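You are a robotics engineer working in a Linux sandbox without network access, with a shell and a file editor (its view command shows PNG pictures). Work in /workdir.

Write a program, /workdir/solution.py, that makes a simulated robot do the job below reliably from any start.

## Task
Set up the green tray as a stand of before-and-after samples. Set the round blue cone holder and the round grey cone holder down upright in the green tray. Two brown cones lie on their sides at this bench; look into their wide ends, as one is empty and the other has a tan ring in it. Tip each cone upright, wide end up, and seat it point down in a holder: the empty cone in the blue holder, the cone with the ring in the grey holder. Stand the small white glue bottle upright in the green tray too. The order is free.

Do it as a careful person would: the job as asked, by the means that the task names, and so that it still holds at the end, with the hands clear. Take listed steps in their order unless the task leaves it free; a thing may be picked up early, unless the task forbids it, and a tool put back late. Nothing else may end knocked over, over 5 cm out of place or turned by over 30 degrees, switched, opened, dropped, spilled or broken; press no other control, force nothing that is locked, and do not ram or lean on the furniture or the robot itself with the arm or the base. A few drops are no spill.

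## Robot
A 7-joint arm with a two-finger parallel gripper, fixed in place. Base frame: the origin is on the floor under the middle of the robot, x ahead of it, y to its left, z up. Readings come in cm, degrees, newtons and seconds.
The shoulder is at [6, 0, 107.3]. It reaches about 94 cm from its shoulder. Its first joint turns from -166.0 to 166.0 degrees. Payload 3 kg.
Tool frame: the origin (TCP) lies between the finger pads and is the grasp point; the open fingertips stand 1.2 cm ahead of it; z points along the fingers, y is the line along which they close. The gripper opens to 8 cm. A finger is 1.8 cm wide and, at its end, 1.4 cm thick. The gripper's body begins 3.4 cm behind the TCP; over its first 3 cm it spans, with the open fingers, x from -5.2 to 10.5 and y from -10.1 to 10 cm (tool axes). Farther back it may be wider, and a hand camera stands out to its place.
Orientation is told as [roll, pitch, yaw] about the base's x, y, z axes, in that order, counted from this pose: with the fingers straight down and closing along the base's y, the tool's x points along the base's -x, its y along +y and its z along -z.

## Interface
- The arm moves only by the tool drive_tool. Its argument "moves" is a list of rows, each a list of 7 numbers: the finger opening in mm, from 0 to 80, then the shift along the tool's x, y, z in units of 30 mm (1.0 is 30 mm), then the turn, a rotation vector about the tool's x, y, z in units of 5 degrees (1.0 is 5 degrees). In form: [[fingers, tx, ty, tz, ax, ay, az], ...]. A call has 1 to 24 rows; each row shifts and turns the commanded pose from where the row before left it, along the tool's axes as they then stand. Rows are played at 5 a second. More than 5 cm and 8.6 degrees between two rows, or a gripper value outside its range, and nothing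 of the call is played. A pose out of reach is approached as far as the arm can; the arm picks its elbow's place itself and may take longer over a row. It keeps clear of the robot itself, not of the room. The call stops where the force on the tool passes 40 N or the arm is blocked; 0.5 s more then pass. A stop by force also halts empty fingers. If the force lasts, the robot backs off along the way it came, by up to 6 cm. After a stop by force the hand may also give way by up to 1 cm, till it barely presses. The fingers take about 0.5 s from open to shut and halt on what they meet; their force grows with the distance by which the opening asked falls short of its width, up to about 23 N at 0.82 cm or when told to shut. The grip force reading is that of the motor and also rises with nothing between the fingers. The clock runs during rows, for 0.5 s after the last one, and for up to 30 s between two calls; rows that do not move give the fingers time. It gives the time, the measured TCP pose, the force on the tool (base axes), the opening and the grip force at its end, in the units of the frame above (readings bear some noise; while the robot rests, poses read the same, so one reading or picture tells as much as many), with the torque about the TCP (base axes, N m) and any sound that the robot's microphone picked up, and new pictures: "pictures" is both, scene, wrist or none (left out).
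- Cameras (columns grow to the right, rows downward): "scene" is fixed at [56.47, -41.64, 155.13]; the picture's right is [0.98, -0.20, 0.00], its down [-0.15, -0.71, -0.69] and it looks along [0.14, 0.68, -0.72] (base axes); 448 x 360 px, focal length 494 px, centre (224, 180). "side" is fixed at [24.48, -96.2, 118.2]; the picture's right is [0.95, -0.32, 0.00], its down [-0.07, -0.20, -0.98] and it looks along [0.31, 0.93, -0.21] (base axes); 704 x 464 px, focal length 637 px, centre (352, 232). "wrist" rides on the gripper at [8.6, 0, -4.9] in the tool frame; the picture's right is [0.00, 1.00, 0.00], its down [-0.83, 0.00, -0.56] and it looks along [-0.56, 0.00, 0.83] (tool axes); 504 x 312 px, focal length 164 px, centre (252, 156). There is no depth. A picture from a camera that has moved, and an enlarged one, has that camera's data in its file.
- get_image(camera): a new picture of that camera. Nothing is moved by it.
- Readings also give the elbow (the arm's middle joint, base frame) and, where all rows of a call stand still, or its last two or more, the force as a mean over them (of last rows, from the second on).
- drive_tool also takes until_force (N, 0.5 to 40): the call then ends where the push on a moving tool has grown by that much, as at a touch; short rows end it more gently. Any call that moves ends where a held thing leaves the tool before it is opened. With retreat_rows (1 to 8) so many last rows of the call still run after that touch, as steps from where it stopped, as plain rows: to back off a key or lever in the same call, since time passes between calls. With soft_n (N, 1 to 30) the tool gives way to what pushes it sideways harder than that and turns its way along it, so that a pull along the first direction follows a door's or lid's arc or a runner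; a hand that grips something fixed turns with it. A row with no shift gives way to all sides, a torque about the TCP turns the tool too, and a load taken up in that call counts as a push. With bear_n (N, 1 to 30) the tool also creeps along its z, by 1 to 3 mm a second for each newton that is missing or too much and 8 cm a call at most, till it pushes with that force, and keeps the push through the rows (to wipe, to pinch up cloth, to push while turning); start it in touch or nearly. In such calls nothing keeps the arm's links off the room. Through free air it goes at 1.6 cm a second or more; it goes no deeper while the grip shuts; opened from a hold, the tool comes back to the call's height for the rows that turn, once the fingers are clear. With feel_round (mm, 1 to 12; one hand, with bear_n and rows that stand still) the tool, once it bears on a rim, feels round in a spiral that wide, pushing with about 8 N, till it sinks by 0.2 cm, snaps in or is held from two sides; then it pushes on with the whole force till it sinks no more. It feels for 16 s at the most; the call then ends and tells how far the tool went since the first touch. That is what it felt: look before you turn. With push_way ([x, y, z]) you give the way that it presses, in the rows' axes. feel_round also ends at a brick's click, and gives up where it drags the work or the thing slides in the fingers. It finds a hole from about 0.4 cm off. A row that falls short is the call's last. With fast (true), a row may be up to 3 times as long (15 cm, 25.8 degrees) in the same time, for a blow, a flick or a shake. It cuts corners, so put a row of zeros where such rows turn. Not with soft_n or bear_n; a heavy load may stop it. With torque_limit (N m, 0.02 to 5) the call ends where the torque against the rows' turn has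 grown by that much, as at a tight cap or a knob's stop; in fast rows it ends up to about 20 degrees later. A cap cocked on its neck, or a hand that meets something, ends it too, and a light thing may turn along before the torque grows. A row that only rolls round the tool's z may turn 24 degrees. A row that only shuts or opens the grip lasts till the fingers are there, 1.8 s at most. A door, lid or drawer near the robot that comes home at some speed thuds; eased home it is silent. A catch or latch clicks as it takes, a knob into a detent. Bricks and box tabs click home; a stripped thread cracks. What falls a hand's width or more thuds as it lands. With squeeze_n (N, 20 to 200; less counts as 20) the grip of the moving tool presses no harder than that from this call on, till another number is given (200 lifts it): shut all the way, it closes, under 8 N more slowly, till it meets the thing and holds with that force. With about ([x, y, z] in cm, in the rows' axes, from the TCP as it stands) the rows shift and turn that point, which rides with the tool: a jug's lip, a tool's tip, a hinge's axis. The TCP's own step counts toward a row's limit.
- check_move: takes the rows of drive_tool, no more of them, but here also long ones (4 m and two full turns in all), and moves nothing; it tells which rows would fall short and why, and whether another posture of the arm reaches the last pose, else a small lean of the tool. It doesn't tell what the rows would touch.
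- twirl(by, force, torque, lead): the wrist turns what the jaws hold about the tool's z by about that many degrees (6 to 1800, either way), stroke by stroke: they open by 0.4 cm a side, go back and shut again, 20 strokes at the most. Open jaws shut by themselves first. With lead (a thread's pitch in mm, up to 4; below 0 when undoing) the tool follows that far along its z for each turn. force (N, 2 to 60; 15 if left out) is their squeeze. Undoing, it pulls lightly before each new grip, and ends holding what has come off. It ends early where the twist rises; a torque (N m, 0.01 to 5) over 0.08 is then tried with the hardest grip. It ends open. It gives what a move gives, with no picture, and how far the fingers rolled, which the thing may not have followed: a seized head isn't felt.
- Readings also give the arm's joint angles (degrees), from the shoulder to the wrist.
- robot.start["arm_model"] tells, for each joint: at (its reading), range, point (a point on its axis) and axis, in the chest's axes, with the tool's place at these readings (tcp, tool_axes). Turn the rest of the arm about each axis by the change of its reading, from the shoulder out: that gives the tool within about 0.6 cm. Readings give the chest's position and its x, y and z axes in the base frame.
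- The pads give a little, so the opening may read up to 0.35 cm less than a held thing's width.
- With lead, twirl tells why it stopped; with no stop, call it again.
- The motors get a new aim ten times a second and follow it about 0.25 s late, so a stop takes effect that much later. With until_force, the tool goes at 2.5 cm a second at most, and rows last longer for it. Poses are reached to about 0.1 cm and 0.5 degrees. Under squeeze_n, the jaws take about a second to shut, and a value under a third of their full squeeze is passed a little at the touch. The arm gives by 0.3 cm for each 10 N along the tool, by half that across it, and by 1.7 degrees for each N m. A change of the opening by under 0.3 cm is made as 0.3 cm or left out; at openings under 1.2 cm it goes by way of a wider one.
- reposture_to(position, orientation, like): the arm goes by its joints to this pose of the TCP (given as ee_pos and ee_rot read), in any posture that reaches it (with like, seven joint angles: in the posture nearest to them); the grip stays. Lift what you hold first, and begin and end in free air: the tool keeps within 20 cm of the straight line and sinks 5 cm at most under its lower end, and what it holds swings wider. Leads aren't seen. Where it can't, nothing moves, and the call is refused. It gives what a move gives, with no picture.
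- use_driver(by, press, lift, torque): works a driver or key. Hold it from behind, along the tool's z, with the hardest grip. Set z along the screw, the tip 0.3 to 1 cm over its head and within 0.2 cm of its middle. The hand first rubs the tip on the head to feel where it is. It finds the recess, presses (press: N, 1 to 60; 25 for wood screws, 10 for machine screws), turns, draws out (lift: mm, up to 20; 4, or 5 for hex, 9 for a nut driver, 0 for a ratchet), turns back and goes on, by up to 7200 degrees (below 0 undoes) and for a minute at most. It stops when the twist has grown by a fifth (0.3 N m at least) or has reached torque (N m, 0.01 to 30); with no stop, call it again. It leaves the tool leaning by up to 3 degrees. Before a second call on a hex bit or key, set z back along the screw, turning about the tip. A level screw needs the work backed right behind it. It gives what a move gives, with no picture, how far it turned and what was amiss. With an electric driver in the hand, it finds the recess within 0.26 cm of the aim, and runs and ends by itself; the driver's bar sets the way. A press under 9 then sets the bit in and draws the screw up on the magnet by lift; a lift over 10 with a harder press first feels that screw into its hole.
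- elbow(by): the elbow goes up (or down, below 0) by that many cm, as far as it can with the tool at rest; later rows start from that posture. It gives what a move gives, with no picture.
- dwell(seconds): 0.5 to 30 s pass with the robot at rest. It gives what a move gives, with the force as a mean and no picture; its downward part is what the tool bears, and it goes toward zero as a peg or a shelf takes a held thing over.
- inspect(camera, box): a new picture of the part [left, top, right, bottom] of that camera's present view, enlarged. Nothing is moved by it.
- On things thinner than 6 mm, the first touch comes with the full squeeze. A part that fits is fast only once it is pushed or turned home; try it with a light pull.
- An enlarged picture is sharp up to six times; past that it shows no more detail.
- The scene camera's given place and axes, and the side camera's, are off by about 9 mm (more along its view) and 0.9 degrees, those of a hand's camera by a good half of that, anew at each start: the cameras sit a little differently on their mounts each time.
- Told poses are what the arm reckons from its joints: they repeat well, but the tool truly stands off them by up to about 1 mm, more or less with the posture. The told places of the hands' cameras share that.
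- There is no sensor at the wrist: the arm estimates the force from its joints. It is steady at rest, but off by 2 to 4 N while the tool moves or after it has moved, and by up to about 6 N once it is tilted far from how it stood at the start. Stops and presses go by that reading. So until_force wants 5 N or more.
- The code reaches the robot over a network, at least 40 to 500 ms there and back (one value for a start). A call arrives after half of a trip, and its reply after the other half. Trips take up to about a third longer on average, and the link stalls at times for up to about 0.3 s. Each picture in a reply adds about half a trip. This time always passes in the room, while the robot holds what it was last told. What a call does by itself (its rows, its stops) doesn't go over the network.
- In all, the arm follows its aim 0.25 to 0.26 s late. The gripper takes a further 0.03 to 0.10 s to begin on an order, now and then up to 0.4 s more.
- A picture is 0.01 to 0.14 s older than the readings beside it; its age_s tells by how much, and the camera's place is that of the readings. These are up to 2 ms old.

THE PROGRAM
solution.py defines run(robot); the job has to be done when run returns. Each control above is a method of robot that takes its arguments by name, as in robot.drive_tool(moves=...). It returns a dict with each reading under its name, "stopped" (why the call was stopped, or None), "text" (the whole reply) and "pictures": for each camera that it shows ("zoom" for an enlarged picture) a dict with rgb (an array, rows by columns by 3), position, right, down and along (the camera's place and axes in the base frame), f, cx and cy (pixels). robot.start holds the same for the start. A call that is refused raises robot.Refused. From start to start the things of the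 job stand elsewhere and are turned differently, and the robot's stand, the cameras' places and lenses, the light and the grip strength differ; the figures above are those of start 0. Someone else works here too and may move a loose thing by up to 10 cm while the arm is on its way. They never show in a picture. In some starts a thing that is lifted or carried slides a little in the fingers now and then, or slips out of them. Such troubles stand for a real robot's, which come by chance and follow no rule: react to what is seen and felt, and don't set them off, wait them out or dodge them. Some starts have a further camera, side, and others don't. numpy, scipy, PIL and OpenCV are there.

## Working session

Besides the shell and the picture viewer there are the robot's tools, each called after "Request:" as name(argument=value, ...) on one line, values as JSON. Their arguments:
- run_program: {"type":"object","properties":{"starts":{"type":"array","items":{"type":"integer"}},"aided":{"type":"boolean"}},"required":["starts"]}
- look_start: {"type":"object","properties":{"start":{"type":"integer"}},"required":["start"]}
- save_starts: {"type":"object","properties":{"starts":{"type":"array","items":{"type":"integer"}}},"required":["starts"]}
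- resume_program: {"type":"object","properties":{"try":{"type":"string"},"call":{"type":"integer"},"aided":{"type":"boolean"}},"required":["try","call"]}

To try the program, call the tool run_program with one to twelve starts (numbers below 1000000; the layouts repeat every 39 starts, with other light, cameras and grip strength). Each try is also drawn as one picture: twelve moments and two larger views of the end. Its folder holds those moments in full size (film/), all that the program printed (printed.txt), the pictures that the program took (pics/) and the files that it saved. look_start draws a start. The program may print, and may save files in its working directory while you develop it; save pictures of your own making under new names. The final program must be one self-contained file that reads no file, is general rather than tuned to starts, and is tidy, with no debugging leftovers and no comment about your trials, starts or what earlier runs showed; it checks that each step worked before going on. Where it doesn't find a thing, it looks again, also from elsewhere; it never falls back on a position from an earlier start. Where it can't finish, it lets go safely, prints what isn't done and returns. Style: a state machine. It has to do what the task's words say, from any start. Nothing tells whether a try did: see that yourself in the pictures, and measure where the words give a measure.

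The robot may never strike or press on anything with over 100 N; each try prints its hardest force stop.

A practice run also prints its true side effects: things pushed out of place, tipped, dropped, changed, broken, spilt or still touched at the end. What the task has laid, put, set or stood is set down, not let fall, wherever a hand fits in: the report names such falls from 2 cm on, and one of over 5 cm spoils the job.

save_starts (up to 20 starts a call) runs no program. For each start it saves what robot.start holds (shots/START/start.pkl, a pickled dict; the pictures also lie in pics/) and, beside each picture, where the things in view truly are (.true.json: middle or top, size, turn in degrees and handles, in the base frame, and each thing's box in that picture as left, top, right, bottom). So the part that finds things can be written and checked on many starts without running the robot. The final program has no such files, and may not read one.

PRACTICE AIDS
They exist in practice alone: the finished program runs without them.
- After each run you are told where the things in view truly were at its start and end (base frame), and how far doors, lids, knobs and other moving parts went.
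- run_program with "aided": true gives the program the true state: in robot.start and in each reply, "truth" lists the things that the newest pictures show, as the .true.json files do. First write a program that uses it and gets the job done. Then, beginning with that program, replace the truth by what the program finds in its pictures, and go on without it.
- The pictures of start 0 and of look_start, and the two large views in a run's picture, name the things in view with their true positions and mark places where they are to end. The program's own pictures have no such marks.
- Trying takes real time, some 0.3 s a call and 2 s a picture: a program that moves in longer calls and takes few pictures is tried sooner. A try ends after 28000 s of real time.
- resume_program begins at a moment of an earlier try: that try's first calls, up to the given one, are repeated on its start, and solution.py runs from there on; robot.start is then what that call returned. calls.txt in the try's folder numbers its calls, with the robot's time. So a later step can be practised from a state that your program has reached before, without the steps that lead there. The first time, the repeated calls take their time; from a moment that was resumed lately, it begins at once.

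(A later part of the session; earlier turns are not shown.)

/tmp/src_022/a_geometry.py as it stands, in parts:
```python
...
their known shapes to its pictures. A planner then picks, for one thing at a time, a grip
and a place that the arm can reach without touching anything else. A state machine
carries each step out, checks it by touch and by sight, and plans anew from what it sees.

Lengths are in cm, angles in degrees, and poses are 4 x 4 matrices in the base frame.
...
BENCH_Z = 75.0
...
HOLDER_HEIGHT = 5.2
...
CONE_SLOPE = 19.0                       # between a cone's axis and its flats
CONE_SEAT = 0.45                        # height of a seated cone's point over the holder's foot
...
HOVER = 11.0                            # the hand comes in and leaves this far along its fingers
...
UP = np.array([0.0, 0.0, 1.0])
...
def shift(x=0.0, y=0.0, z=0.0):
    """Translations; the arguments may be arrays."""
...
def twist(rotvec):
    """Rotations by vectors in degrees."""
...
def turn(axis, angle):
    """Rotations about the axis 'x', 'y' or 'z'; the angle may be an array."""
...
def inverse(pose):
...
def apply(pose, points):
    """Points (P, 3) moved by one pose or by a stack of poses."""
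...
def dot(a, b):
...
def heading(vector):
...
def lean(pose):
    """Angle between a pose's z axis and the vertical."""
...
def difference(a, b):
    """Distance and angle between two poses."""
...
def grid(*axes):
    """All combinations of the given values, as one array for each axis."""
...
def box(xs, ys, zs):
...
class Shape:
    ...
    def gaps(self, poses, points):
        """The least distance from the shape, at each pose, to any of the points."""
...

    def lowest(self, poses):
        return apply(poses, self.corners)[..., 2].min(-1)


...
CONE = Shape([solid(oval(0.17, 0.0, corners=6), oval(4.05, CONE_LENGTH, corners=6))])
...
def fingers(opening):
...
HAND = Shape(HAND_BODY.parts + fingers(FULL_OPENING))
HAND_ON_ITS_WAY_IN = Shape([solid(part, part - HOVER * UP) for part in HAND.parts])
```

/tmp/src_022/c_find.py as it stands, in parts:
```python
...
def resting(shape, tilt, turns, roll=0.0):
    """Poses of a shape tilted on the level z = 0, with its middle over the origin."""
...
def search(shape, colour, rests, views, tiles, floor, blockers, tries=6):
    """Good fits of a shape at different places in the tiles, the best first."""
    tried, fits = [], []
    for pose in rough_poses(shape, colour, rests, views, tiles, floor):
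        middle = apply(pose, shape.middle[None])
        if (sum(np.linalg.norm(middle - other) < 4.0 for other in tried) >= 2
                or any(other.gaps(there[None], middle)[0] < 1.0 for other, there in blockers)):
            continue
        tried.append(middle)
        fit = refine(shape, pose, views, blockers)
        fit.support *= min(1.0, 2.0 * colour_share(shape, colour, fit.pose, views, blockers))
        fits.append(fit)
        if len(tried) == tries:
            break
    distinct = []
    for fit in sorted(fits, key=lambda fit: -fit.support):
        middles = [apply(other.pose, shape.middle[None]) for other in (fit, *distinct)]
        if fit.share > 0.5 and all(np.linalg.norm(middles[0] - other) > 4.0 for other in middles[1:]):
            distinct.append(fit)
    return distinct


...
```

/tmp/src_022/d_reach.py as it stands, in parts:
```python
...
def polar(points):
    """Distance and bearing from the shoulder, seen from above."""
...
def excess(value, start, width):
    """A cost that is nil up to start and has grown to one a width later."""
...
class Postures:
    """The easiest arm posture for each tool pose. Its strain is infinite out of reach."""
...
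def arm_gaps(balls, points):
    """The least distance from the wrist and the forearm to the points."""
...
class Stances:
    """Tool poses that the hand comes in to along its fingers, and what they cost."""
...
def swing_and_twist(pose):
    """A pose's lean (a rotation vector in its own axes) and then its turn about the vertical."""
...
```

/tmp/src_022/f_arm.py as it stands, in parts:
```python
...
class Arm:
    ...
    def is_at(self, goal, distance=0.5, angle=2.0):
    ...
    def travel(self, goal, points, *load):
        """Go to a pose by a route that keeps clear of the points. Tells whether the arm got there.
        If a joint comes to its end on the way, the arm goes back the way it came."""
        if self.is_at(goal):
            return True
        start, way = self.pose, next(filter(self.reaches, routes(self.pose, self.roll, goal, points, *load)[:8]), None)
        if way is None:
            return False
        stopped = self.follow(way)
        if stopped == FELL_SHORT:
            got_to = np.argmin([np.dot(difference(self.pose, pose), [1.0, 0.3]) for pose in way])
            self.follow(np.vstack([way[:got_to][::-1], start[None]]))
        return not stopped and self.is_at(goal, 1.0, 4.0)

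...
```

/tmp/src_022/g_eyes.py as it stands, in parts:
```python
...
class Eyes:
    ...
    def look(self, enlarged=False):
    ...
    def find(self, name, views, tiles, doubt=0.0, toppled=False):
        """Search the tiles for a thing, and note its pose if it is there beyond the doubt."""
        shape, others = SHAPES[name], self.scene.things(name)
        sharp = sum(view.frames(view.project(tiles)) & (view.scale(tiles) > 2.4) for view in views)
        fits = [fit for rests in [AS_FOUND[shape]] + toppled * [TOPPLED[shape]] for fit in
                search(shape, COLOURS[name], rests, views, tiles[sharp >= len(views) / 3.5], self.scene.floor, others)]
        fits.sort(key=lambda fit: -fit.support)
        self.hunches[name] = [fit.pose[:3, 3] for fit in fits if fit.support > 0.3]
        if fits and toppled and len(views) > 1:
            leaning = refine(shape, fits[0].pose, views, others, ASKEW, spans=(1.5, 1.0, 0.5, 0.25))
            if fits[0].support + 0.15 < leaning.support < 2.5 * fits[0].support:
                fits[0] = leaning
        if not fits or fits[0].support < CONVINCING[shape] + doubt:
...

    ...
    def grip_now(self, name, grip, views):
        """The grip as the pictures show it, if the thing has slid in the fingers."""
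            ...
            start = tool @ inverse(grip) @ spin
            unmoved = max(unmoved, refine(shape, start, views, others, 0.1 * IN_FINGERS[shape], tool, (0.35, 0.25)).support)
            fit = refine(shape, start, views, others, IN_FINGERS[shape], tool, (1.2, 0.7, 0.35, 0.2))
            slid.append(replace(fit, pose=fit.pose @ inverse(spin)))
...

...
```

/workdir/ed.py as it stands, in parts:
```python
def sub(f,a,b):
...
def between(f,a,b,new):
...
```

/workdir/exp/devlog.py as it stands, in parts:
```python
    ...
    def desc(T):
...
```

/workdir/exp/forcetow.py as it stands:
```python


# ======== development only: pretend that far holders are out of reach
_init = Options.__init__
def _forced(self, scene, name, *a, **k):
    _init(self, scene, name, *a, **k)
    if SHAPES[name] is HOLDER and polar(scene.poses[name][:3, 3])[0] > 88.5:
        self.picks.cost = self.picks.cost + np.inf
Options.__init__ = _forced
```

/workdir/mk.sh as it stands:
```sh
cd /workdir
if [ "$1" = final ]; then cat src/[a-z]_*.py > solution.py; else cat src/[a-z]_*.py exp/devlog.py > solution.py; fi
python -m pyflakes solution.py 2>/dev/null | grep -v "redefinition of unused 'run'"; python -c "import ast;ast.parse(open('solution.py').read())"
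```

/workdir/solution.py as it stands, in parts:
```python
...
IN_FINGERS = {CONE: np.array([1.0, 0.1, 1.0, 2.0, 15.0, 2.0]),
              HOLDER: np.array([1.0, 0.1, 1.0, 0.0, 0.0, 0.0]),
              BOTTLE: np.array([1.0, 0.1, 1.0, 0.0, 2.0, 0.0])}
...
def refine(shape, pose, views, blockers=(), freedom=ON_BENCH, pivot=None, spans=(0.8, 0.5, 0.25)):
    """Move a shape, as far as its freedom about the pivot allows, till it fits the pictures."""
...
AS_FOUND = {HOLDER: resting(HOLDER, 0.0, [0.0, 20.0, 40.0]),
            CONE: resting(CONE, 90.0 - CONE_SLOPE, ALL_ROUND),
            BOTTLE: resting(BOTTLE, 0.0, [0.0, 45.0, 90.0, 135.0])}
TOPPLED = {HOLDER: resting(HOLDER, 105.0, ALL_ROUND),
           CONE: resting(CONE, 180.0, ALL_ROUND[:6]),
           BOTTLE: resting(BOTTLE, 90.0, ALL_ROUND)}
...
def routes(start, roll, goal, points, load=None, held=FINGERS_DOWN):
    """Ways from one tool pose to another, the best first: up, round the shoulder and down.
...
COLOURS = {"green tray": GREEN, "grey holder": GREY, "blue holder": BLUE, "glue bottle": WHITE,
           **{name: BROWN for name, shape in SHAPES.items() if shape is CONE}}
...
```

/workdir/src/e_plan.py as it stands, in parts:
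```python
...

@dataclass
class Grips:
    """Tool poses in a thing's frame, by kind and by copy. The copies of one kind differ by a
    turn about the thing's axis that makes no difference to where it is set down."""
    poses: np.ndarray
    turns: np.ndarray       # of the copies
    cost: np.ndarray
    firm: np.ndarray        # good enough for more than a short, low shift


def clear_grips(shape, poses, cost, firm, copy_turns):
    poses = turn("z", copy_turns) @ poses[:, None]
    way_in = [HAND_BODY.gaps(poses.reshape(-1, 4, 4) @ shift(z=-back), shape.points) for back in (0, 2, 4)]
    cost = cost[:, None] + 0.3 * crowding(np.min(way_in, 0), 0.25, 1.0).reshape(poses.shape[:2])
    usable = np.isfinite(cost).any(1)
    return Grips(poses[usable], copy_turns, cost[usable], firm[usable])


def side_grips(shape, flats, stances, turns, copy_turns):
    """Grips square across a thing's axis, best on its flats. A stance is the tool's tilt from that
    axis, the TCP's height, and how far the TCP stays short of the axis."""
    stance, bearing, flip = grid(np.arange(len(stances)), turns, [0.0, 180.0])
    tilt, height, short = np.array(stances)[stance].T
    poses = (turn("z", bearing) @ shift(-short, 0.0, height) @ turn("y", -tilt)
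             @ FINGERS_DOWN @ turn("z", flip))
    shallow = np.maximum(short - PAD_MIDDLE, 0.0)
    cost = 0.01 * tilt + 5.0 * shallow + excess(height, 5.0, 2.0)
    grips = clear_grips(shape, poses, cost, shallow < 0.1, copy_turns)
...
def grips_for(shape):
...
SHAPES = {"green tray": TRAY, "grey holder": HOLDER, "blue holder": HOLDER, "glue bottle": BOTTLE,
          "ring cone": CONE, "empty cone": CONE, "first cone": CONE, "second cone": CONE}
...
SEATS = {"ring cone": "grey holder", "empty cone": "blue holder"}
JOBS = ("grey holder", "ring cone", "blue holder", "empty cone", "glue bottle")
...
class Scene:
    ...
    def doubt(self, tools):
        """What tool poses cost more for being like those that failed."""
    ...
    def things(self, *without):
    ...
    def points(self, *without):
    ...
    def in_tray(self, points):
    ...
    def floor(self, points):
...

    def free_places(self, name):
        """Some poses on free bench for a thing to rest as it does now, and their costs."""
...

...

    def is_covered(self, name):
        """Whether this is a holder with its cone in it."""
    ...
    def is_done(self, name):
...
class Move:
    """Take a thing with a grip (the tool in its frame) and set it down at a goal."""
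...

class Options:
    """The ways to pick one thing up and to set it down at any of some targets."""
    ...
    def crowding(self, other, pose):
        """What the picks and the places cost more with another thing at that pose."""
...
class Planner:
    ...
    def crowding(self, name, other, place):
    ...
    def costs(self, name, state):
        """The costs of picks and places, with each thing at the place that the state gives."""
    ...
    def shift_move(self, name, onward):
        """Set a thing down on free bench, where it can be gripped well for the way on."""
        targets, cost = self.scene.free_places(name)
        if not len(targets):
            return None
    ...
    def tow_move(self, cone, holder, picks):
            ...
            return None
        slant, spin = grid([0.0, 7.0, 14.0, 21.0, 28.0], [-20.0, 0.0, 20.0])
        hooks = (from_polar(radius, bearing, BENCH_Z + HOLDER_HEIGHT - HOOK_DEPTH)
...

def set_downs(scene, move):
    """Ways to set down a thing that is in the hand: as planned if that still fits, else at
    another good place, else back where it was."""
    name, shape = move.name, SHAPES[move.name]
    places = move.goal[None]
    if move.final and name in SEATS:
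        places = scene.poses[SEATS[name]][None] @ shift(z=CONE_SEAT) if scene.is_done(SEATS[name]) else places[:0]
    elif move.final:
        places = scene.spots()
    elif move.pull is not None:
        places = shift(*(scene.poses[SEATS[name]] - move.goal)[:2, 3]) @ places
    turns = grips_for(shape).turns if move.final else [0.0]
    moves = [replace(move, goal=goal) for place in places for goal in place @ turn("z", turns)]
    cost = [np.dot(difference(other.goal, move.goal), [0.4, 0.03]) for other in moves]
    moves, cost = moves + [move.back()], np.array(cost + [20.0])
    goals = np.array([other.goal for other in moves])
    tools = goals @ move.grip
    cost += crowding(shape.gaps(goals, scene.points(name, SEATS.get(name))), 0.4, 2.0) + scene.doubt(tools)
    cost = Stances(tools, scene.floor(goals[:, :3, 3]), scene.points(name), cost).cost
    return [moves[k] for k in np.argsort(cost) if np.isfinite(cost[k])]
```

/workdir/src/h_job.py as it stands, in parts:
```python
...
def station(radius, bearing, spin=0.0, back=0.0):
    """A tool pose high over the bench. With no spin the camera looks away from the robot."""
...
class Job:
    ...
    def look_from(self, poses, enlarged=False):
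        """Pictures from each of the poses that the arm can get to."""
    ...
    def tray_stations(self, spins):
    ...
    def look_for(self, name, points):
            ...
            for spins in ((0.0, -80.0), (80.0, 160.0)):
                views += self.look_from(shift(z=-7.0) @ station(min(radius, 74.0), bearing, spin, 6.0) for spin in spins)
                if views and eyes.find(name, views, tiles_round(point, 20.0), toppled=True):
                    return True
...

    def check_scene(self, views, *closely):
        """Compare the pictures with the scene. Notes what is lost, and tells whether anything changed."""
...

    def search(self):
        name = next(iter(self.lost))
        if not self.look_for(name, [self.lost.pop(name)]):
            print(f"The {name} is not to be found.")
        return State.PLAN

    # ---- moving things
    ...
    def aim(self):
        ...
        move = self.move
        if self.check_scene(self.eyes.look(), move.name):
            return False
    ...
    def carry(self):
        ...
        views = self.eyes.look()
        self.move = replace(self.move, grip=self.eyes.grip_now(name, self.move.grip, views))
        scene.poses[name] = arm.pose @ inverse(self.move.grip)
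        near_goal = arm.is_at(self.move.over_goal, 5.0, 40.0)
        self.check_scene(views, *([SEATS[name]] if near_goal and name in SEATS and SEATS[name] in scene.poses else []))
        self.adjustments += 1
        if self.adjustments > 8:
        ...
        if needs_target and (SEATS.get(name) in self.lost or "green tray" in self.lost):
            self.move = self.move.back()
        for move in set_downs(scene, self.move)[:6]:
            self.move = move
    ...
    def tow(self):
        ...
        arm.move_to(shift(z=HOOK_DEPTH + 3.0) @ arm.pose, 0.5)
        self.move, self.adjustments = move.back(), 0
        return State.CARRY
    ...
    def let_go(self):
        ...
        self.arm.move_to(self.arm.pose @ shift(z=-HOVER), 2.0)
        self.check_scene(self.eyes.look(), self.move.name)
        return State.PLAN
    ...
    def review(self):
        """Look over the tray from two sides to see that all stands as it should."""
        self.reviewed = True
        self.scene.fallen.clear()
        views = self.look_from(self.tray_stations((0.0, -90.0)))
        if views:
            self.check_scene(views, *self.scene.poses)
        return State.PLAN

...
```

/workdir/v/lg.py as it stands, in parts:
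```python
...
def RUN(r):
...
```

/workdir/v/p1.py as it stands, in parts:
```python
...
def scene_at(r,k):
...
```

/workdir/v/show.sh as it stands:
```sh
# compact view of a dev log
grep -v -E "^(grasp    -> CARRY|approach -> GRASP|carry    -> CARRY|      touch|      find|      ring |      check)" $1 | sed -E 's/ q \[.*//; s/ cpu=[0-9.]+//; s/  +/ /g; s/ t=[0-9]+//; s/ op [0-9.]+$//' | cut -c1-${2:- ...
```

```bash
cd /workdir && for s in 36 38; do echo == $s; bash v/show.sh runs/024_start$s/dev.txt 150 | grep -n -B3 -A6 "^tow" | head -24; done; echo == 47; sed -E 's/ q \[.*//; s/ cpu=[0-9.]+//; s/  +/ /g' runs/024_start47/dev.txt | cut -c1-160 | sed -n '14,75p'
```

```text
== 36
8-identify -> PLAN pic=9
9-plan -> APPROACH pic=9 empty cone final=0 | r68.3 a51 z79.4 tilt51 to99 | r85.0 a72 z86.7 tilt52 to0
10-carry -> TOW pic=13 empty err [ 0.03 -0.05 0.08] yaw -0 tilt 28/28
11:tow -> CARRY pic=13 r80.1 a72 z91.3 tilt51 to-0
12-carry -> PLACE pic=15 empty err [-0.18 -0.21 0.34] yaw 3 tilt 71/67
13-place -> PLAN pic=16 empty err [ 0.03 -0.16 -0.03] yaw -0 tilt 72/71
14-plan -> SEARCH pic=16 empty cone final=0 | r68.3 a51 z79.4 tilt51 to99 | r68.3 a51 z79.4 tilt51 to99
15-search -> PLAN pic=18
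16-plan -> APPROACH pic=18 grey holder final=1 | r62.0 a64 z78.7 tilt0 to115 | r74.4 a85 z79.1 tilt0 to180
17-carry -> PLACE pic=22 grey err [ 0.03 0.03 -0.03] yaw -0 tilt 0/0
== 38
8-identify -> PLAN pic=9
9-plan -> APPROACH pic=9 empty cone final=0 | r68.4 a51 z79.4 tilt51 to99 | r85.1 a62 z86.7 tilt52 to0
10-carry -> TOW pic=13 empty err [ 0.11 -0.02 0.03] yaw -0 tilt 28/28
11:tow -> CARRY pic=13 r80.1 a62 z91.3 tilt52 to-0
12- slid 0.88 4.9
13-carry -> PLACE pic=15 empty err [-0.07 -0.11 0.09] yaw -0 tilt 71/71
14-place -> PLAN pic=16 empty err [ 0.01 -0.07 -0.04] yaw -0 tilt 72/71
15-plan -> SEARCH pic=16 empty cone final=0 | r68.4 a51 z79.4 tilt55 to103 | r68.4 a51 z79.4 tilt55 to103
16-search -> PLAN pic=18
17-plan -> APPROACH pic=18 grey holder final=1 | r62.1 a64 z78.7 tilt12 to115 | r59.1 a78 z79.1 tilt12 to-120
== 47
 glue bottle [86.98 -0.9 80.4 ] glue err [-0.02 -0.1 0. ] yaw -3 tilt 0/0
 empty cone [70.61 6.65 76.75] empty err [ 0.01 -0.05 -0.05] yaw -0 tilt 71/71
 ring cone [46.85 36.09 77.15] ring err [-0.05 -0.11 -0.05] yaw -0 tilt 71/71
plan -> APPROACH t=67 pic=9 empty cone final=0 | r66.4 a2 z79.4 tilt51 to103 | r85.5 a9 z86.7 tilt52 to0
 travel FAILED r68.8 a-5 z86.3 tilt51 to110 from r64.4 a42 z91.9 tilt15 to-162
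approach -> PLAN t=67 pic=9 empty err [ 0.01 -0.05 -0.05] yaw -0 tilt 71/71 op 8.01
plan -> APPROACH t=67 pic=9 empty cone final=0 | r66.4 a2 z79.4 tilt45 to96 | r85.5 a9 z86.7 tilt60 to0
approach -> GRASP t=79 pic=10 empty err [-0.05 -0.21 -0.05] yaw 1 tilt 71/71 op 8.01
grasp -> CARRY t=89 pic=11 op 6.96
carry -> CARRY t=95 pic=12 empty err [ 0.1 -0.07 0. ] yaw -1 tilt 71/71 op 6.93
 slid 0.53 2.8
 track blue holder HIDDEN blue err [ 0.01 -0.07 0. ] yaw 3 tilt 0/0
carry -> TOW t=97 pic=13 empty err [ 0.11 -0.02 -0.01] yaw 0 tilt 27/27 op 6.93
tow -> CARRY t=107 pic=13 r80.0 a9 z91.5 tilt60 to2 op 6.93
 slid 1.33 7.6
carry -> PLACE t=107 pic=14 empty err [ 0.07 -0.05 -0.01] yaw 0 tilt 35/34 op 6.93
 touch z=86.73 [0.4, -0.2, 0.2]
 touch z=85.56 [1.2, -0.2, 0.0]
 find empty cone False 
 track empty cone GONE empty err [ 9.39 17.37 2.35] yaw -18 tilt 35/71
place -> PLAN t=115 pic=15 empty err [ 9.39 17.37 2.35] yaw -18 tilt 35/71 op 8.01
plan -> SEARCH t=115 pic=15 empty cone final=0 | r66.4 a2 z79.5 tilt52 to98 | r66.4 a2 z79.5 tilt52 to98
 find blue holder False 
 travel FAILED r79.7 a7 z100.0 tilt0 to161 from r73.2 a4 z99.9 tilt0 to-95
 find blue holder False 
 find blue holder False 
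 find blue holder False 
search -> PLAN t=172 pic=29 [-0.12 0.02 0.62 0.09 0.01 0.42] 2076
 green tray [55.86 37.47 77.5 ] green err [ 0.06 -0.03 0. ] yaw -0 tilt 0/None
 grey holder [62.95 16.23 77.6 ] grey err [ 0.05 -0.07 0. ] yaw 0 tilt 0/0
 glue bottle [86.98 -0.9 80.4 ] glue err [-0.02 -0.1 0. ] yaw -3 tilt 0/0
 empty cone [89.19 12.27 79.15] empty err [ 9.39 17.37 2.35] yaw -18 tilt 35/71
 ring cone [46.85 36.09 77.15] ring err [-0.05 -0.11 -0.05] yaw -0 tilt 71/71
plan -> SEARCH t=172 pic=29 empty cone final=0 | r66.4 a2 z79.5 tilt52 to98 | r66.4 a2 z79.5 tilt52 to98
 find empty cone True empty err [ 0.06 -0.08 -0.05] yaw 0 tilt 71/71
search -> PLAN t=189 pic=31 [-0.12 0.02 0.62 0.09 0.01 0.42] 2076
 green tray [55.86 37.47 77.5 ] green err [ 0.06 -0.03 0. ] yaw -0 tilt 0/0
 grey holder [62.95 16.23 77.6 ] grey err [ 0.05 -0.07 0. ] yaw 0 tilt 0/0
 glue bottle [86.98 -0.9 80.4 ] glue err [-0.02 -0.1 0. ] yaw -3 tilt 0/0
 ring cone [46.85 36.09 77.15] ring err [-0.05 -0.11 -0.05] yaw -0 tilt 71/71
 empty cone [79.86 -5.18 76.75] empty err [ 0.06 -0.08 -0.05] yaw 0 tilt 71/71
plan -> APPROACH t=189 pic=31 grey holder final=1 | r59.2 a16 z78.7 tilt0 to120 | r55.4 a30 z79.1 tilt0 to60
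approach -> GRASP t=203 pic=32 grey err [ 0.03 -0.04 0. ] yaw 1 tilt 0/0 op 8.01
grasp -> CARRY t=214 pic=33 op 5.19
carry -> CARRY t=219 pic=34 grey err [ 0.07 -0.03 -0.01] yaw 0 tilt 0/1 op 5.19
carry -> PLACE t=221 pic=35 grey err [ 0.04 -0.05 0. ] yaw 0 tilt 0/0 op 5.19
 touch z=79.09 [0.8, 0.6, -2.6]
place -> PLAN t=226 pic=36 grey err [ 0.02 -0. 0. ] yaw 2 tilt 0/0 op 7.98
plan -> APPROACH t=226 pic=36 ring cone final=1 | r58.9 a41 z79.8 tilt34 to138 | r56.2 a29 z85.8 tilt48 to123
approach -> GRASP t=231 pic=37 ring err [-0.05 -0.1 -0.05] yaw -0 tilt 71/71 op 7.98
grasp -> CARRY t=242 pic=38 op 6.99
carry -> CARRY t=249 pic=39 ring err [-0.06 0.01 -0. ] yaw 0 tilt 71/72 op 6.99
carry -> CARRY t=251 pic=40 ring err [ 0.03 -0.04 -0.08] yaw -0 tilt 1/1 op 6.99
carry -> PLACE t=253 pic=41 ring err [ 0.01 -0.01 -0.05] yaw 0 tilt 0/0 op 6.99
 touch z=85.78 [0.1, 0.9, -0.1]
place -> PLAN t=261 pic=42 ring err [ 0.13 -0.07 -0.05] yaw -2 tilt 0/1 op 7.98
plan -> APPROACH t=261 pic=42 glue bottle final=1 | r80.8 a-1 z82.5 tilt26 to-20 | r62.6 a37 z82.9 tilt26 to-180
approach -> GRASP t=271 pic=43 glue err [ 0.08 -0.06 0. ] yaw -8 tilt 0/0 op 7.98
grasp -> CARRY t=282 pic=44 op 1.44
carry -> CARRY t=295 pic=45 glue err [-0.01 -0.01 0.1 ] yaw -2 tilt 0/1 op 1.41
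 slid 0.88 1.0
carry -> PLACE t=298 pic=46 glue err [ 0. 0.1 -0.08] yaw -5 tilt 1/0 op 1.41
```

View /workdir/runs/024_start47/film.png

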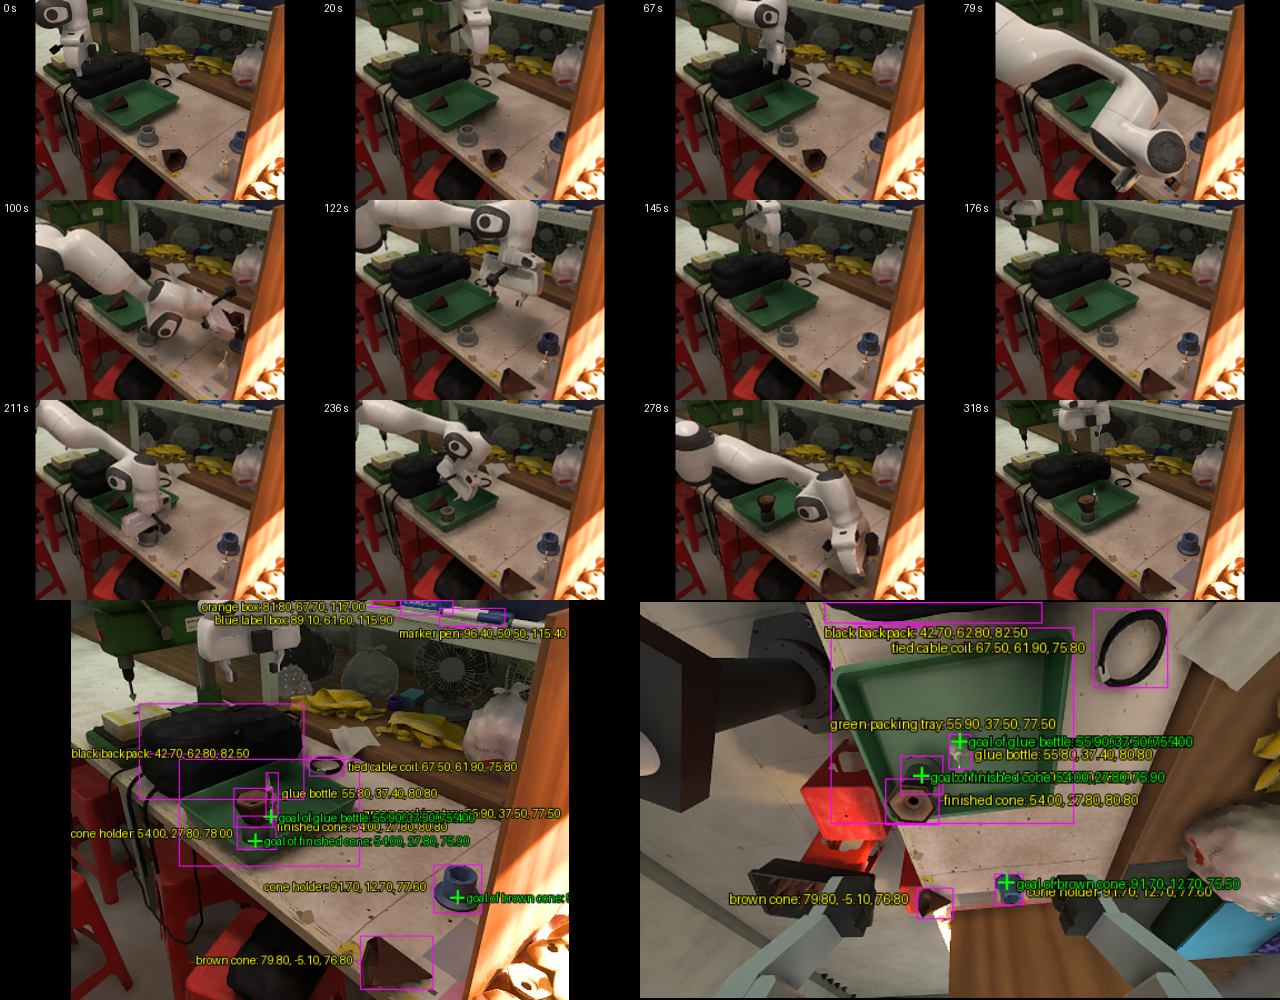

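```bash
cd /workdir && cat v/p1.py | head -40; cat v/lg.py | head -30
```

```text
from lg import *
from t2 import desc
def scene_at(r,k):
    d=RUN(r); sc=Scene(); sc.poses=dict(d['log'][k]['poses']); sc.furniture=d['furniture']
    first=next(x for x in d['log'] if x['state']=='identify')['poses']
    sc.bench=np.vstack([apply(p,SHAPES[n].corners[SHAPES[n].corners[:,2]==0])[:,:2] for n,p in first.items()])
    return sc
def first_plan(r): return next(k for k,x in enumerate(RUN(r)['log']) if x['state']=='approach')
def play(sc,show=True):
    out=[]
    for k in range(10):
        pl=Planner(sc); m=pl.next_move()
        if m is None: break
        out.append(m.name.split()[0]+'*'*(not m.final))
        if show: print('  %-11s %d cost%6.1f | %s | %s | %s'%(m.name,m.final,pl.least_cost((0,)*len(pl.names)),desc(m.origin@m.grip),desc(m.goal@m.grip),(inverse(sc.poses['green tray'])@m.goal)[:2,3]),pl.struck)
        sc.poses[m.name]=m.goal
        if all(sc.is_done(n) for n in JOBS): break
    return out,[n for n in JOBS if not sc.is_done(n)]
if __name__=='__main__':
    for r in sys.argv[1:]: print(r); print(play(scene_at(r,first_plan(r))))
import sys; sys.path.insert(0,'/workdir')
from data import *
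from functools import lru_cache
@lru_cache(4)
def RUN(r):
    d=L('/workdir/runs/%s_start%s/data.pkl'%tuple(r.split(':')))
    d['mount']=inverse(Arm(type('R',(),dict(start=d['start']))).pose)@View(d['start']['pictures']['wrist']).told
    return d
def VIEW(r,k):
    d=RUN(r); e=d['log'][k]; v=View(e['pic'],d['mount'],e['opening']); v.camera=v.told@small_motion(e['error'] if e['state']!='survey' else d['log'][7]['error']); return v
def TRUE(r,k): return {NAMES[n]:p for n,(sh,p) in true_poses([t for t in RUN(r)['log'][k]['truth'] if t.get('centre',t.get('top',[0,0,0]))[2]>74]).items()}
def edges_im(v,shape,pose,others=(),k=3,half=70,span=0.25):
    e=Edges(v,shape,pose,span,others); im=cv2.resize(v.rgb[:,:,::-1],None,fx=k,fy=k,interpolation=cv2.INTER_CUBIC)
    im=(255*(im/255.)**0.7).astype(np.uint8)
    P=v.project(apply(pose,e.points)); m=dot(P-e.pixels,e.normals) if len(P) else []
    for p,c,mm in zip(P,e.clear,m): cv2.circle(im,tuple(np.round((p+0.5)*k-0.5).astype(int)),2,(0,255,0) if c and abs(mm)<max(1,0.1*e.scale) else (0,0,255) if c else (255,0,0),-1)
    c=(v.project(apply(pose,shape.middle[None])[0])*k).astype(int); h=half*k
    im=cv2.copyMakeBorder(im,h,h,h,h,0); c=np.clip(c,0,v.size*k)
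    return im[c[1]:c[1]+2*h,c[0]:c[0]+2*h]
def fk(m,q):
    T=np.eye(4); pts=[]
    for a,p,ax,x in zip(m['at'],m['point'],m['axis'],q):
        p=np.array(p)+[0,0,107.3]; pts.append(apply(T,p[None])[0]); T=T@shift(*p)@twist(np.array(ax)*(x-a))@shift(*-p)
    E=shift(*(np.array(m['tcp'])+[0,0,107.3])); E[:3,:3]=np.array(m['tool_axes']).T
    return T@E,np.array(pts)
```

```bash
cd /workdir && export OMP_NUM_THREADS=1 OPENBLAS_NUM_THREADS=1; bash mk.sh; cat > v/p7.py <<'EOF'
from p1 import *
r='024:47'; d=RUN(r)
for k in (11,12,13,14):
    m=d['log'][k]['move']; print(k,d['log'][k]['state'],'grip',m['grip'][:3,3],'tilt',180-lean(m['grip']))
sc=scene_at(r,14); m=Move(**d['log'][14]['move'])
t=m.goal@m.grip; print(desc(t), 'lowest',HAND.lowest(t)-75, 'strain',Postures(t[None]).strain, 'gap',HAND_ON_ITS_WAY_IN.gaps(t[None],sc.points(m.name)), arm_gaps(Postures(t[None]).balls,sc.points(m.name)), Postures((t@shift(z=-HOVER))[None]).strain)
print(set_downs(sc,m))
EOF
cd v && python p7.py
```

```text
11 carry grip [-0.6   1.04 10.04] tilt 32.0
12 carry grip [-0.6   1.04 10.04] tilt 32.0
13 carry grip [-0.63  1.1  10.25] tilt 33.04440832293588
14 place grip [-0.62  1.07 10.25] tilt 25.811058394001435
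r66.4 tilt 52 to  98 st 0.6 q7 -174 lowest -0.25428818185272917 strain [0.56] gap [2.89] [3.] [0.57]
[]
```

```bash
cd /workdir && cat ed.py && python - <<'EOF'
from ed import *
sub('a_geometry.py','''and a place that the arm can reach without touching anything else. A state machine
carries each step out, checks it by touch and by sight, and plans anew from what it sees.
''','''and a place that the arm can reach without touching anything else; a holder that stands
out of reach is first drawn nearer with the point of its cone. A state machine carries each
step out, checks it by touch and by sight, and plans anew from what it sees.
''')
between('e_plan.py','    def free_places(self, name):','    def is_covered(','''    def free_places(self, name, pose):
        """Some poses on free bench for a thing to rest as it does at a pose, and their costs."""
        shape = SHAPES[name]
        middle, edges = shape.middle_at(pose), ConvexHull(self.bench).equations
        spots = middle + box(*[np.arange(-30.0, 30.1, 3.0)] * 2, [0.0])
        inside = -(spots[:, :2] @ edges[:, :2].T + edges[:, 2]).max(1)
        spots = spots[(inside > 0.5 * shape.radius) & ~self.in_tray(spots)]
        turns = [0.0] if lean(pose) < 10 else np.arange(-150.0, 181.0, 30.0)
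        spot, angle = grid(np.arange(len(spots)), turns)
        places = (shift(*spots[spot].T) @ turn("z", angle) @ shift(*-middle)
                  @ shift(z=BENCH_Z - shape.lowest(pose)) @ pose)
        cost = (crowding(shape.gaps(places, self.points(name)), 1.5, 3.0)
                + excess(polar(spots[spot])[0], 76.0, 5.0) + 0.08 * np.linalg.norm(spots[spot] - middle, axis=1))
        order = np.argsort(cost)[:min(14 * len(turns), np.isfinite(cost).sum())]
        return places[order], cost[order]

    def headroom(self, name, pose):
        """How high a thing at a pose is over the bench or the tray's floor."""
        return SHAPES[name].lowest(pose) - self.floor(pose[None, :3, 3])[0]

    def at_rest(self, name, pose):
        """Where a thing comes to rest on the bench or the tray's floor if it is let go at a pose."""
        if SHAPES[name] is CONE:
            pose = shift(*CONE.middle_at(pose)) @ resting(CONE, 90.0 - CONE_SLOPE, heading(pose[:3, 2]) + 90.0)
        elif lean(pose) < 20:
            pose = pose @ twist(-swing_and_twist(pose)[0])
        return shift(z=-self.headroom(name, pose)) @ pose

''')
EOF
grep -n "def is_covered" -B3 -A3 src/e_plan.py; grep -n "middle\[None\]" src/*.py
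```

```text
def sub(f,a,b):
    f='/workdir/src/'+f if '/' not in f else f
    s=open(f).read(); assert s.count(a)==1,(f,a,s.count(a)); open(f,'w').write(s.replace(a,b))
def between(f,a,b,new):
    f='/workdir/src/'+f if '/' not in f else f
    s=open(f).read(); assert s.count(a)==1,(f,a,s.count(a)); i=s.index(a); j=s.index(b,i) if b else len(s); open(f,'w').write(s[:i]+new+s[j:])
144-            pose = pose @ twist(-swing_and_twist(pose)[0])
145-        return shift(z=-self.headroom(name, pose)) @ pose
146-
147:    def is_covered(self, name):
148-        """Whether this is a holder with its cone in it."""
149-        return any(holder == name and self.is_done(cone) for cone, holder in SEATS.items())
150-
src/b_vision.py:224:        pivot = shift(*apply(pose, shape.middle[None])[0])
src/c_find.py:41:    height = apply(rests[0], shape.middle[None])[0] * UP
src/c_find.py:78:        middle = apply(pose, shape.middle[None])
src/c_find.py:90:        middles = [apply(other.pose, shape.middle[None]) for other in (fit, *distinct)]
src/e_plan.py:102:        return apply(self.poses[name], SHAPES[name].middle[None])[0]
src/g_eyes.py:87:        if not closely and np.linalg.norm(apply(best.pose, shape.middle[None])[0] - middle) > 1.5:
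```

```bash
cd /workdir && python - <<'EOF'
from ed import *
sub('a_geometry.py','''    def lowest(self, poses):
''','''    def middle_at(self, pose):
        return apply(pose, self.middle[None])[0]

    def lowest(self, poses):
''')
sub('b_vision.py','shift(*apply(pose, shape.middle[None])[0])','shift(*shape.middle_at(pose))')
sub('c_find.py','apply(rests[0], shape.middle[None])[0] * UP','shape.middle_at(rests[0]) * UP')
sub('c_find.py','middle = apply(pose, shape.middle[None])','middle = shape.middle_at(pose)')
sub('c_find.py','other.gaps(there[None], middle)[0]','other.gaps(there[None], middle[None])[0]')
sub('c_find.py','[apply(other.pose, shape.middle[None]) for','[shape.middle_at(other.pose) for')
sub('e_plan.py','apply(self.poses[name], SHAPES[name].middle[None])[0]','SHAPES[name].middle_at(self.poses[name])')
sub('g_eyes.py','apply(best.pose, shape.middle[None])[0] - middle','shape.middle_at(best.pose) - middle')

between('e_plan.py','@dataclass\nclass Move:','class Options:','''@dataclass
class Move:
    """Take a thing from its origin with a grip (the tool in its frame) and set it down at a goal."""
    name: str
    origin: np.ndarray
    grip: np.ndarray
    goal: np.ndarray
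    final: bool                 # the goal is in the tray, not a place to grip the thing anew
    pull: np.ndarray = None     # for a cone that is to hook its holder at the goal and tow it this way

    @property
    def over_goal(self):
        """The tool's pose before it lowers the thing; an upright cone has to clear its holder."""
        over_holder = self.name in SEATS and (self.final or self.pull is not None)
        return shift(z=HOLDER_HEIGHT + 1.0 if over_holder else 1.5) @ self.goal @ self.grip

    def slid_to(self, grip):
        """The move after the thing has slid in the fingers. The tool's pose at the origin stays."""
        return replace(self, origin=self.origin @ self.grip @ inverse(grip), grip=grip)

    def back(self, scene):
        """The move that puts the thing back where it was."""
        rise = max(-scene.headroom(self.name, self.origin), 0.0)
        return Move(self.name, self.origin, self.grip, shift(z=rise) @ self.origin, False)


''')
sub('e_plan.py','self.scene.free_places(name)\n','self.scene.free_places(name, self.scene.poses[name])\n')
between('e_plan.py','def set_downs(scene, move):',None,'''def set_downs(scene, move):
    """Ways to set down a thing that is in the hand: as planned if that still fits, else at
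    another good place, else back where it was, else on free bench."""
    name, back = move.name, move.back(scene)

    def best_of(moves, cost):
        goals = np.array([other.goal for other in moves])
        gaps = SHAPES[name].gaps(goals, scene.points(name, SEATS.get(name)))
        cost = cost + crowding(gaps, 0.4, 2.0) + scene.doubt(goals @ move.grip)
        cost = Stances(goals @ move.grip, scene.floor(goals[:, :3, 3]), scene.points(name), cost).cost
        return [moves[k] for k in np.argsort(cost)[:6] if np.isfinite(cost[k])]

    places = move.goal[None]
    if move.final and name in SEATS:
        places = scene.poses[SEATS[name]][None] @ shift(z=CONE_SEAT) if scene.is_done(SEATS[name]) else []
    elif move.final:
        places = scene.spots()
    elif move.pull is not None:
        places = shift(*(scene.poses[SEATS[name]] - move.goal)[:2, 3]) @ places
    turns = grips_for(SHAPES[name]).turns if move.final else [0.0]
    moves = [replace(move, goal=goal) for place in places for goal in place @ turn("z", turns)]
    cost = [np.dot(difference(other.goal, move.goal), [0.4, 0.03]) for other in moves]
    yield from best_of(moves + [back], np.array(cost + [20.0]))

    places, cost = scene.free_places(name, back.goal)
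    if len(places):
        yield from best_of([replace(back, goal=place) for place in places], cost)
''')

sub('h_job.py','''        self.move = replace(self.move, grip=self.eyes.grip_now(name, self.move.grip, views))
''','''        self.move = self.move.slid_to(self.eyes.grip_now(name, self.move.grip, views))
''')
sub('h_job.py','''        near_goal = arm.is_at(self.move.over_goal, 5.0, 40.0)
        self.check_scene(views, *([SEATS[name]] if near_goal and name in SEATS and SEATS[name] in scene.poses else []))
''','''        near_goal = arm.is_at(self.move.over_goal, 5.0, 40.0)
        self.check_scene(views, closely=[SEATS.get(name)] if near_goal else [])
''')
sub('h_job.py','''            self.move = self.move.back()
        for move in set_downs(scene, self.move)[:6]:''','''            self.move = self.move.back(scene)
        for move in set_downs(scene, self.move):''')
sub('h_job.py','move.back(), 0','move.back(self.scene), 0')
sub('h_job.py','def check_scene(self, views, *closely):','def check_scene(self, views, closely):')
sub('h_job.py','if self.check_scene(self.eyes.look(), move.name):','if self.check_scene(self.eyes.look(), closely=[move.name]):')
sub('h_job.py','        self.check_scene(self.eyes.look(), self.move.name)','        self.check_scene(self.eyes.look(), closely=[self.move.name])')
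sub('h_job.py','''    def search(self):
        name = next(iter(self.lost))
''','''    def search(self):
        """Look for one of the lost things. None of them is trusted to be where it was."""
        for name in set(self.lost) - {"green tray"}:
            self.scene.poses.pop(name, None)
        name = next(iter(self.lost))
''')
sub('h_job.py','''        """Look over the tray from two sides to see that all stands as it should."""
        self.reviewed = True
        self.scene.fallen.clear()
        views = self.look_from(self.tray_stations((0.0, -90.0)))
        if views:
            self.check_scene(views, *self.scene.poses)
''','''        """Look over the tray from two sides to see that all stands as it should, and search
        once more for whatever is missing."""
        scene = self.scene
        self.reviewed = True
        scene.fallen.clear()
        views = self.look_from(self.tray_stations((0.0, -90.0)))
        if views:
            self.check_scene(views, closely=list(scene.poses))
        self.lost.update({name: scene.middle("green tray") for name in JOBS if name not in scene.poses})
''')
EOF
grep -n "fallen" src/*.py; awk 'length>116{print FILENAME":"FNR": "length}' src/*.py
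```

```text
src/e_plan.py:87:        self.fallen = set()                 # things that have slipped and not been set down since
src/e_plan.py:153:        if pose is None or name in self.fallen:
src/h_job.py:302:        self.scene.fallen.discard(name)
src/h_job.py:319:        self.scene.fallen.add(name)
src/h_job.py:333:        scene.fallen.clear()
src/f_arm.py:65: 119
src/g_eyes.py:56: 119
src/g_eyes.py:101: 124
src/h_job.py:157: 121
```

```bash
cd /workdir && python - <<'EOF'
from ed import *
sub('f_arm.py','''        start, way = self.pose, next(filter(self.reaches, routes(self.pose, self.roll, goal, points, *load)[:8]), None)
''','''        start = self.pose
        way = next(filter(self.reaches, routes(start, self.roll, goal, points, *load)[:8]), None)
''')
sub('g_eyes.py','''        fits = [fit for rests in [AS_FOUND[shape]] + toppled * [TOPPLED[shape]] for fit in
                search(shape, COLOURS[name], rests, views, tiles[sharp >= len(views) / 3.5], self.scene.floor, others)]
''','''        tiles = tiles[sharp >= len(views) / 3.5]
        fits = [fit for rests in [AS_FOUND[shape]] + toppled * [TOPPLED[shape]]
                for fit in search(shape, COLOURS[name], rests, views, tiles, self.scene.floor, others)]
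''')
sub('g_eyes.py','''            unmoved = max(unmoved, refine(shape, start, views, others, 0.1 * IN_FINGERS[shape], tool, (0.35, 0.25)).support)
''','''            fit = refine(shape, start, views, others, 0.1 * IN_FINGERS[shape], tool, (0.35, 0.25))
            unmoved = max(unmoved, fit.support)
''')
sub('h_job.py','''                views += self.look_from(shift(z=-7.0) @ station(min(radius, 74.0), bearing, spin, 6.0) for spin in spins)
''','''                poses = [shift(z=-7.0) @ station(min(radius, 74.0), bearing, spin, 6.0) for spin in spins]
                views += self.look_from(poses)
''')
EOF
awk 'length>110{print FILENAME":"FNR": "length}' src/*.py | wc -l
cat src/[a-z]_*.py exp/forcetow.py exp/devlog.py | sed 's/grid(\[0.0, 7.0, 14.0, 21.0, 28.0\]/grid([28.0]/' > solution.py; python -m pyflakes solution.py; grep -rn "free_places\|\.back()" v/*.py exp/*.py | head
```

```text
20
python3.13: No module named pyflakes
```

Request:
run_program(starts=[47,54,77], aided=true)

```text
start 47: the program ran to its end; ended at 320 s after 162 calls; force stops 0; side effects: none; picture: runs/025_start47/film.png
truly, at the start (base frame, cm): cone holder middle [96.2, 13.6, 77.6], turned -27.0 degrees; green packing tray top [55.8, 37.5, 75.4], turned -45.0 degrees; cone holder middle [62.9, 16.3, 77.6], turned -45.0 degrees; brown cone middle [70.6, 6.7, 76.8], turned 30.0 degrees; blue cone holder top [96.2, 13.6, 75.5], turned -27.0 degrees; finished cone middle [46.9, 36.2, 77.2], turned 130.0 degrees; grey cone holder top [62.9, 16.3, 75.5], turned -45.0 degrees; glue bottle middle [87.0, -0.8, 80.4], turned 148.0 degrees; green packing tray middle [55.8, 37.5, 77.5], turned -45.0 degrees; backpack strap middle [26.4, 42.3, 67.6]; black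 backpack middle [42.7, 62.8, 82.5], turned -45.0 degrees; backpack strap middle [20.3, 48.2, 64.6]
truly, at the end (base frame, cm): cone holder middle [61.6, 43.4, 78.0], turned -24.0 degrees; green packing tray top [55.9, 37.5, 75.4], turned -45.0 degrees; cone holder middle [54.0, 27.8, 78.0], turned -90.0 degrees; brown cone middle [61.6, 43.4, 80.8], turned 96.0 degrees; blue cone holder top [61.6, 43.4, 75.9], turned -24.0 degrees; finished cone middle [54.0, 27.8, 80.8], turned -150.0 degrees; grey cone holder top [54.0, 27.8, 75.9], turned -90.0 degrees; glue bottle middle [51.9, 41.5, 80.8], turned -75.0 degrees; green packing tray middle [55.9, 37.5, 77.5], turned -45.0 degrees; black backpack middle [42.7, 62.8, 82.5], turned -45.0 degrees; tied cable coil middle [67.5, 61.9, 75.8], turned -105.0 degrees; orange box middle [81.8, 67.7, 117.0], turned -39.0 degrees; marker pen middle [71.9, 75.5, 115.4], turned -49.0 degrees; blue label box middle [89.1, 61.6, 115.9], turned -39.0 degrees; marker pen middle [96.4, 50.5, 115.4], turned -42.0 degrees
truly, parts that move: drill feed lever turns from 0 (shut) to 75 (open) degrees: -0 at the start, -0 to -0 on the way, -0 at the end
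The stand of samples is set up.

start 54: the program ran to its end; ended at 321 s after 164 calls; force stops 0; side effects: none; picture: runs/025_start54/film.png
truly, at the start (base frame, cm): cone holder middle [96.1, 12.8, 77.6], turned -104.0 degrees; green packing tray top [55.9, 37.5, 75.4], turned -45.0 degrees; cone holder middle [62.9, 16.3, 77.6], turned -45.0 degrees; brown cone middle [70.6, 6.6, 76.8], turned 30.0 degrees; blue cone holder top [96.1, 12.8, 75.5], turned -104.0 degrees; finished cone middle [46.9, 36.1, 77.2], turned 130.0 degrees; grey cone holder top [62.9, 16.3, 75.5], turned -45.0 degrees; glue bottle middle [84.8, -1.5, 80.4], turned 53.0 degrees; drill feed lever middle [23.6, 73.5, 111.5], turned to -0.0 degrees (shut 0.0, open 75.0); black backpack middle [42.7, 62.8, 82.5], turned -45.0 degrees; drill quill middle [14.8, 74.2, 102.0], slid to -0.0 (shut 0.0, open 4.6); drill chuck middle [14.8, 74.2, 95.0], turned to 0.0 degrees (shut 0.0, open 360.0); green packing tray middle [55.9, 37.5, 77.5], turned -45.0 degrees; backpack strap middle [26.4, 42.3, 67.6]; backpack strap middle [20.3, 48.2, 64.6]
truly, at the end (base frame, cm): cone holder middle [61.7, 43.3, 78.0], turned -77.0 degrees; green packing tray top [55.9, 37.5, 75.4], turned -45.0 degrees; cone holder middle [53.9, 27.8, 78.0], turned -91.0 degrees; brown cone middle [61.7, 43.3, 80.8], turned 104.0 degrees; blue cone holder top [61.7, 43.3, 75.9], turned -77.0 degrees; finished cone middle [53.9, 27.8, 80.8], turned -151.0 degrees; grey cone holder top [53.9, 27.8, 75.9], turned -91.0 degrees; glue bottle middle [51.7, 41.4, 80.8], turned 177.0 degrees; green packing tray middle [55.9, 37.5, 77.5], turned -45.0 degrees; black backpack middle [42.7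, 62.8, 82.5], turned -45.0 degrees; tied cable coil middle [67.5, 61.9, 75.8], turned -105.0 degrees; orange box middle [81.8, 67.7, 117.0], turned -39.0 degrees; marker pen middle [71.9, 75.4, 115.4], turned -49.0 degrees; blue label box middle [89.1, 61.5, 115.9], turned -39.0 degrees; marker pen middle [96.4, 50.4, 115.4], turned -42.0 degrees
truly, parts that move: drill feed lever turns from 0 (shut) to 75 (open) degrees: -0 at the start, -0 to -0 on the way, -0 at the end; drill quill slides from 0 (shut) to 46 (open) mm: -0 at the start, -0 to -0 on the way, -0 at the end; drill chuck turns from 0 (shut) to 360 (open) degrees: 0 at the start, 0 to 0 on the way, 0 at the end
The stand of samples is set up.

start 77: the program ran to its end; ended at 317 s after 163 calls; force stops 0; side effects: none; picture: runs/025_start77/film.png
truly, at the start (base frame, cm): cone holder middle [48.0, 80.6, 77.6], turned 73.0 degrees; green packing tray top [13.0, 66.0, 75.4], turned 0.0 degrees; cone holder middle [33.0, 56.0, 77.6], turned 0.0 degrees; brown cone middle [45.2, 54.6, 76.8], turned 75.0 degrees; blue cone holder top [48.0, 80.6, 75.5], turned 73.0 degrees; finished cone middle [7.6, 58.7, 77.2], turned 175.0 degrees; grey cone holder top [33.0, 56.0, 75.5], turned 0.0 degrees; glue bottle middle [61.7, 62.5, 80.4], turned 70.0 degrees; green packing tray middle [13.0, 66.0, 77.5], turned 0.0 degrees
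truly, at the end (base frame, cm): cone holder middle [13.0, 57.3, 78.0], turned -94.0 degrees; green packing tray top [13.0, 66.0, 75.4], turned 0.0 degrees; cone holder middle [7.4, 74.0, 78.0], turned 30.0 degrees; brown cone middle [13.0, 57.3, 80.8], turned 146.0 degrees; blue cone holder top [13.0, 57.3, 75.9], turned -94.0 degrees; finished cone middle [7.4, 74.0, 80.8], turned -150.0 degrees; grey cone holder top [7.4, 74.0, 75.9], turned 30.0 degrees; glue bottle middle [18.5, 65.8, 80.8], turned -135.0 degrees; green packing tray middle [13.0, 66.0, 77.5], turned 0.0 degrees; black backpack middle [-14.2, 74.6, 82.5], turned 0.0 degrees; tied cable coil middle [4.0, 91.5, 75.8], turned -60.0 degrees; orange box middle [10.0, 105.7, 117.0], turned 6.0 degrees; marker pen middle [-2.5, 104.2, 115.4], turned -4.0 degrees; blue label box middle [19.5, 106.5, 115.9], turned 6.0 degrees
truly, parts that move: drill feed lever turns from 0 (shut) to 75 (open) degrees: -0 at the start, -0 to -0 on the way, -0 at the end
The stand of samples is set up.
```

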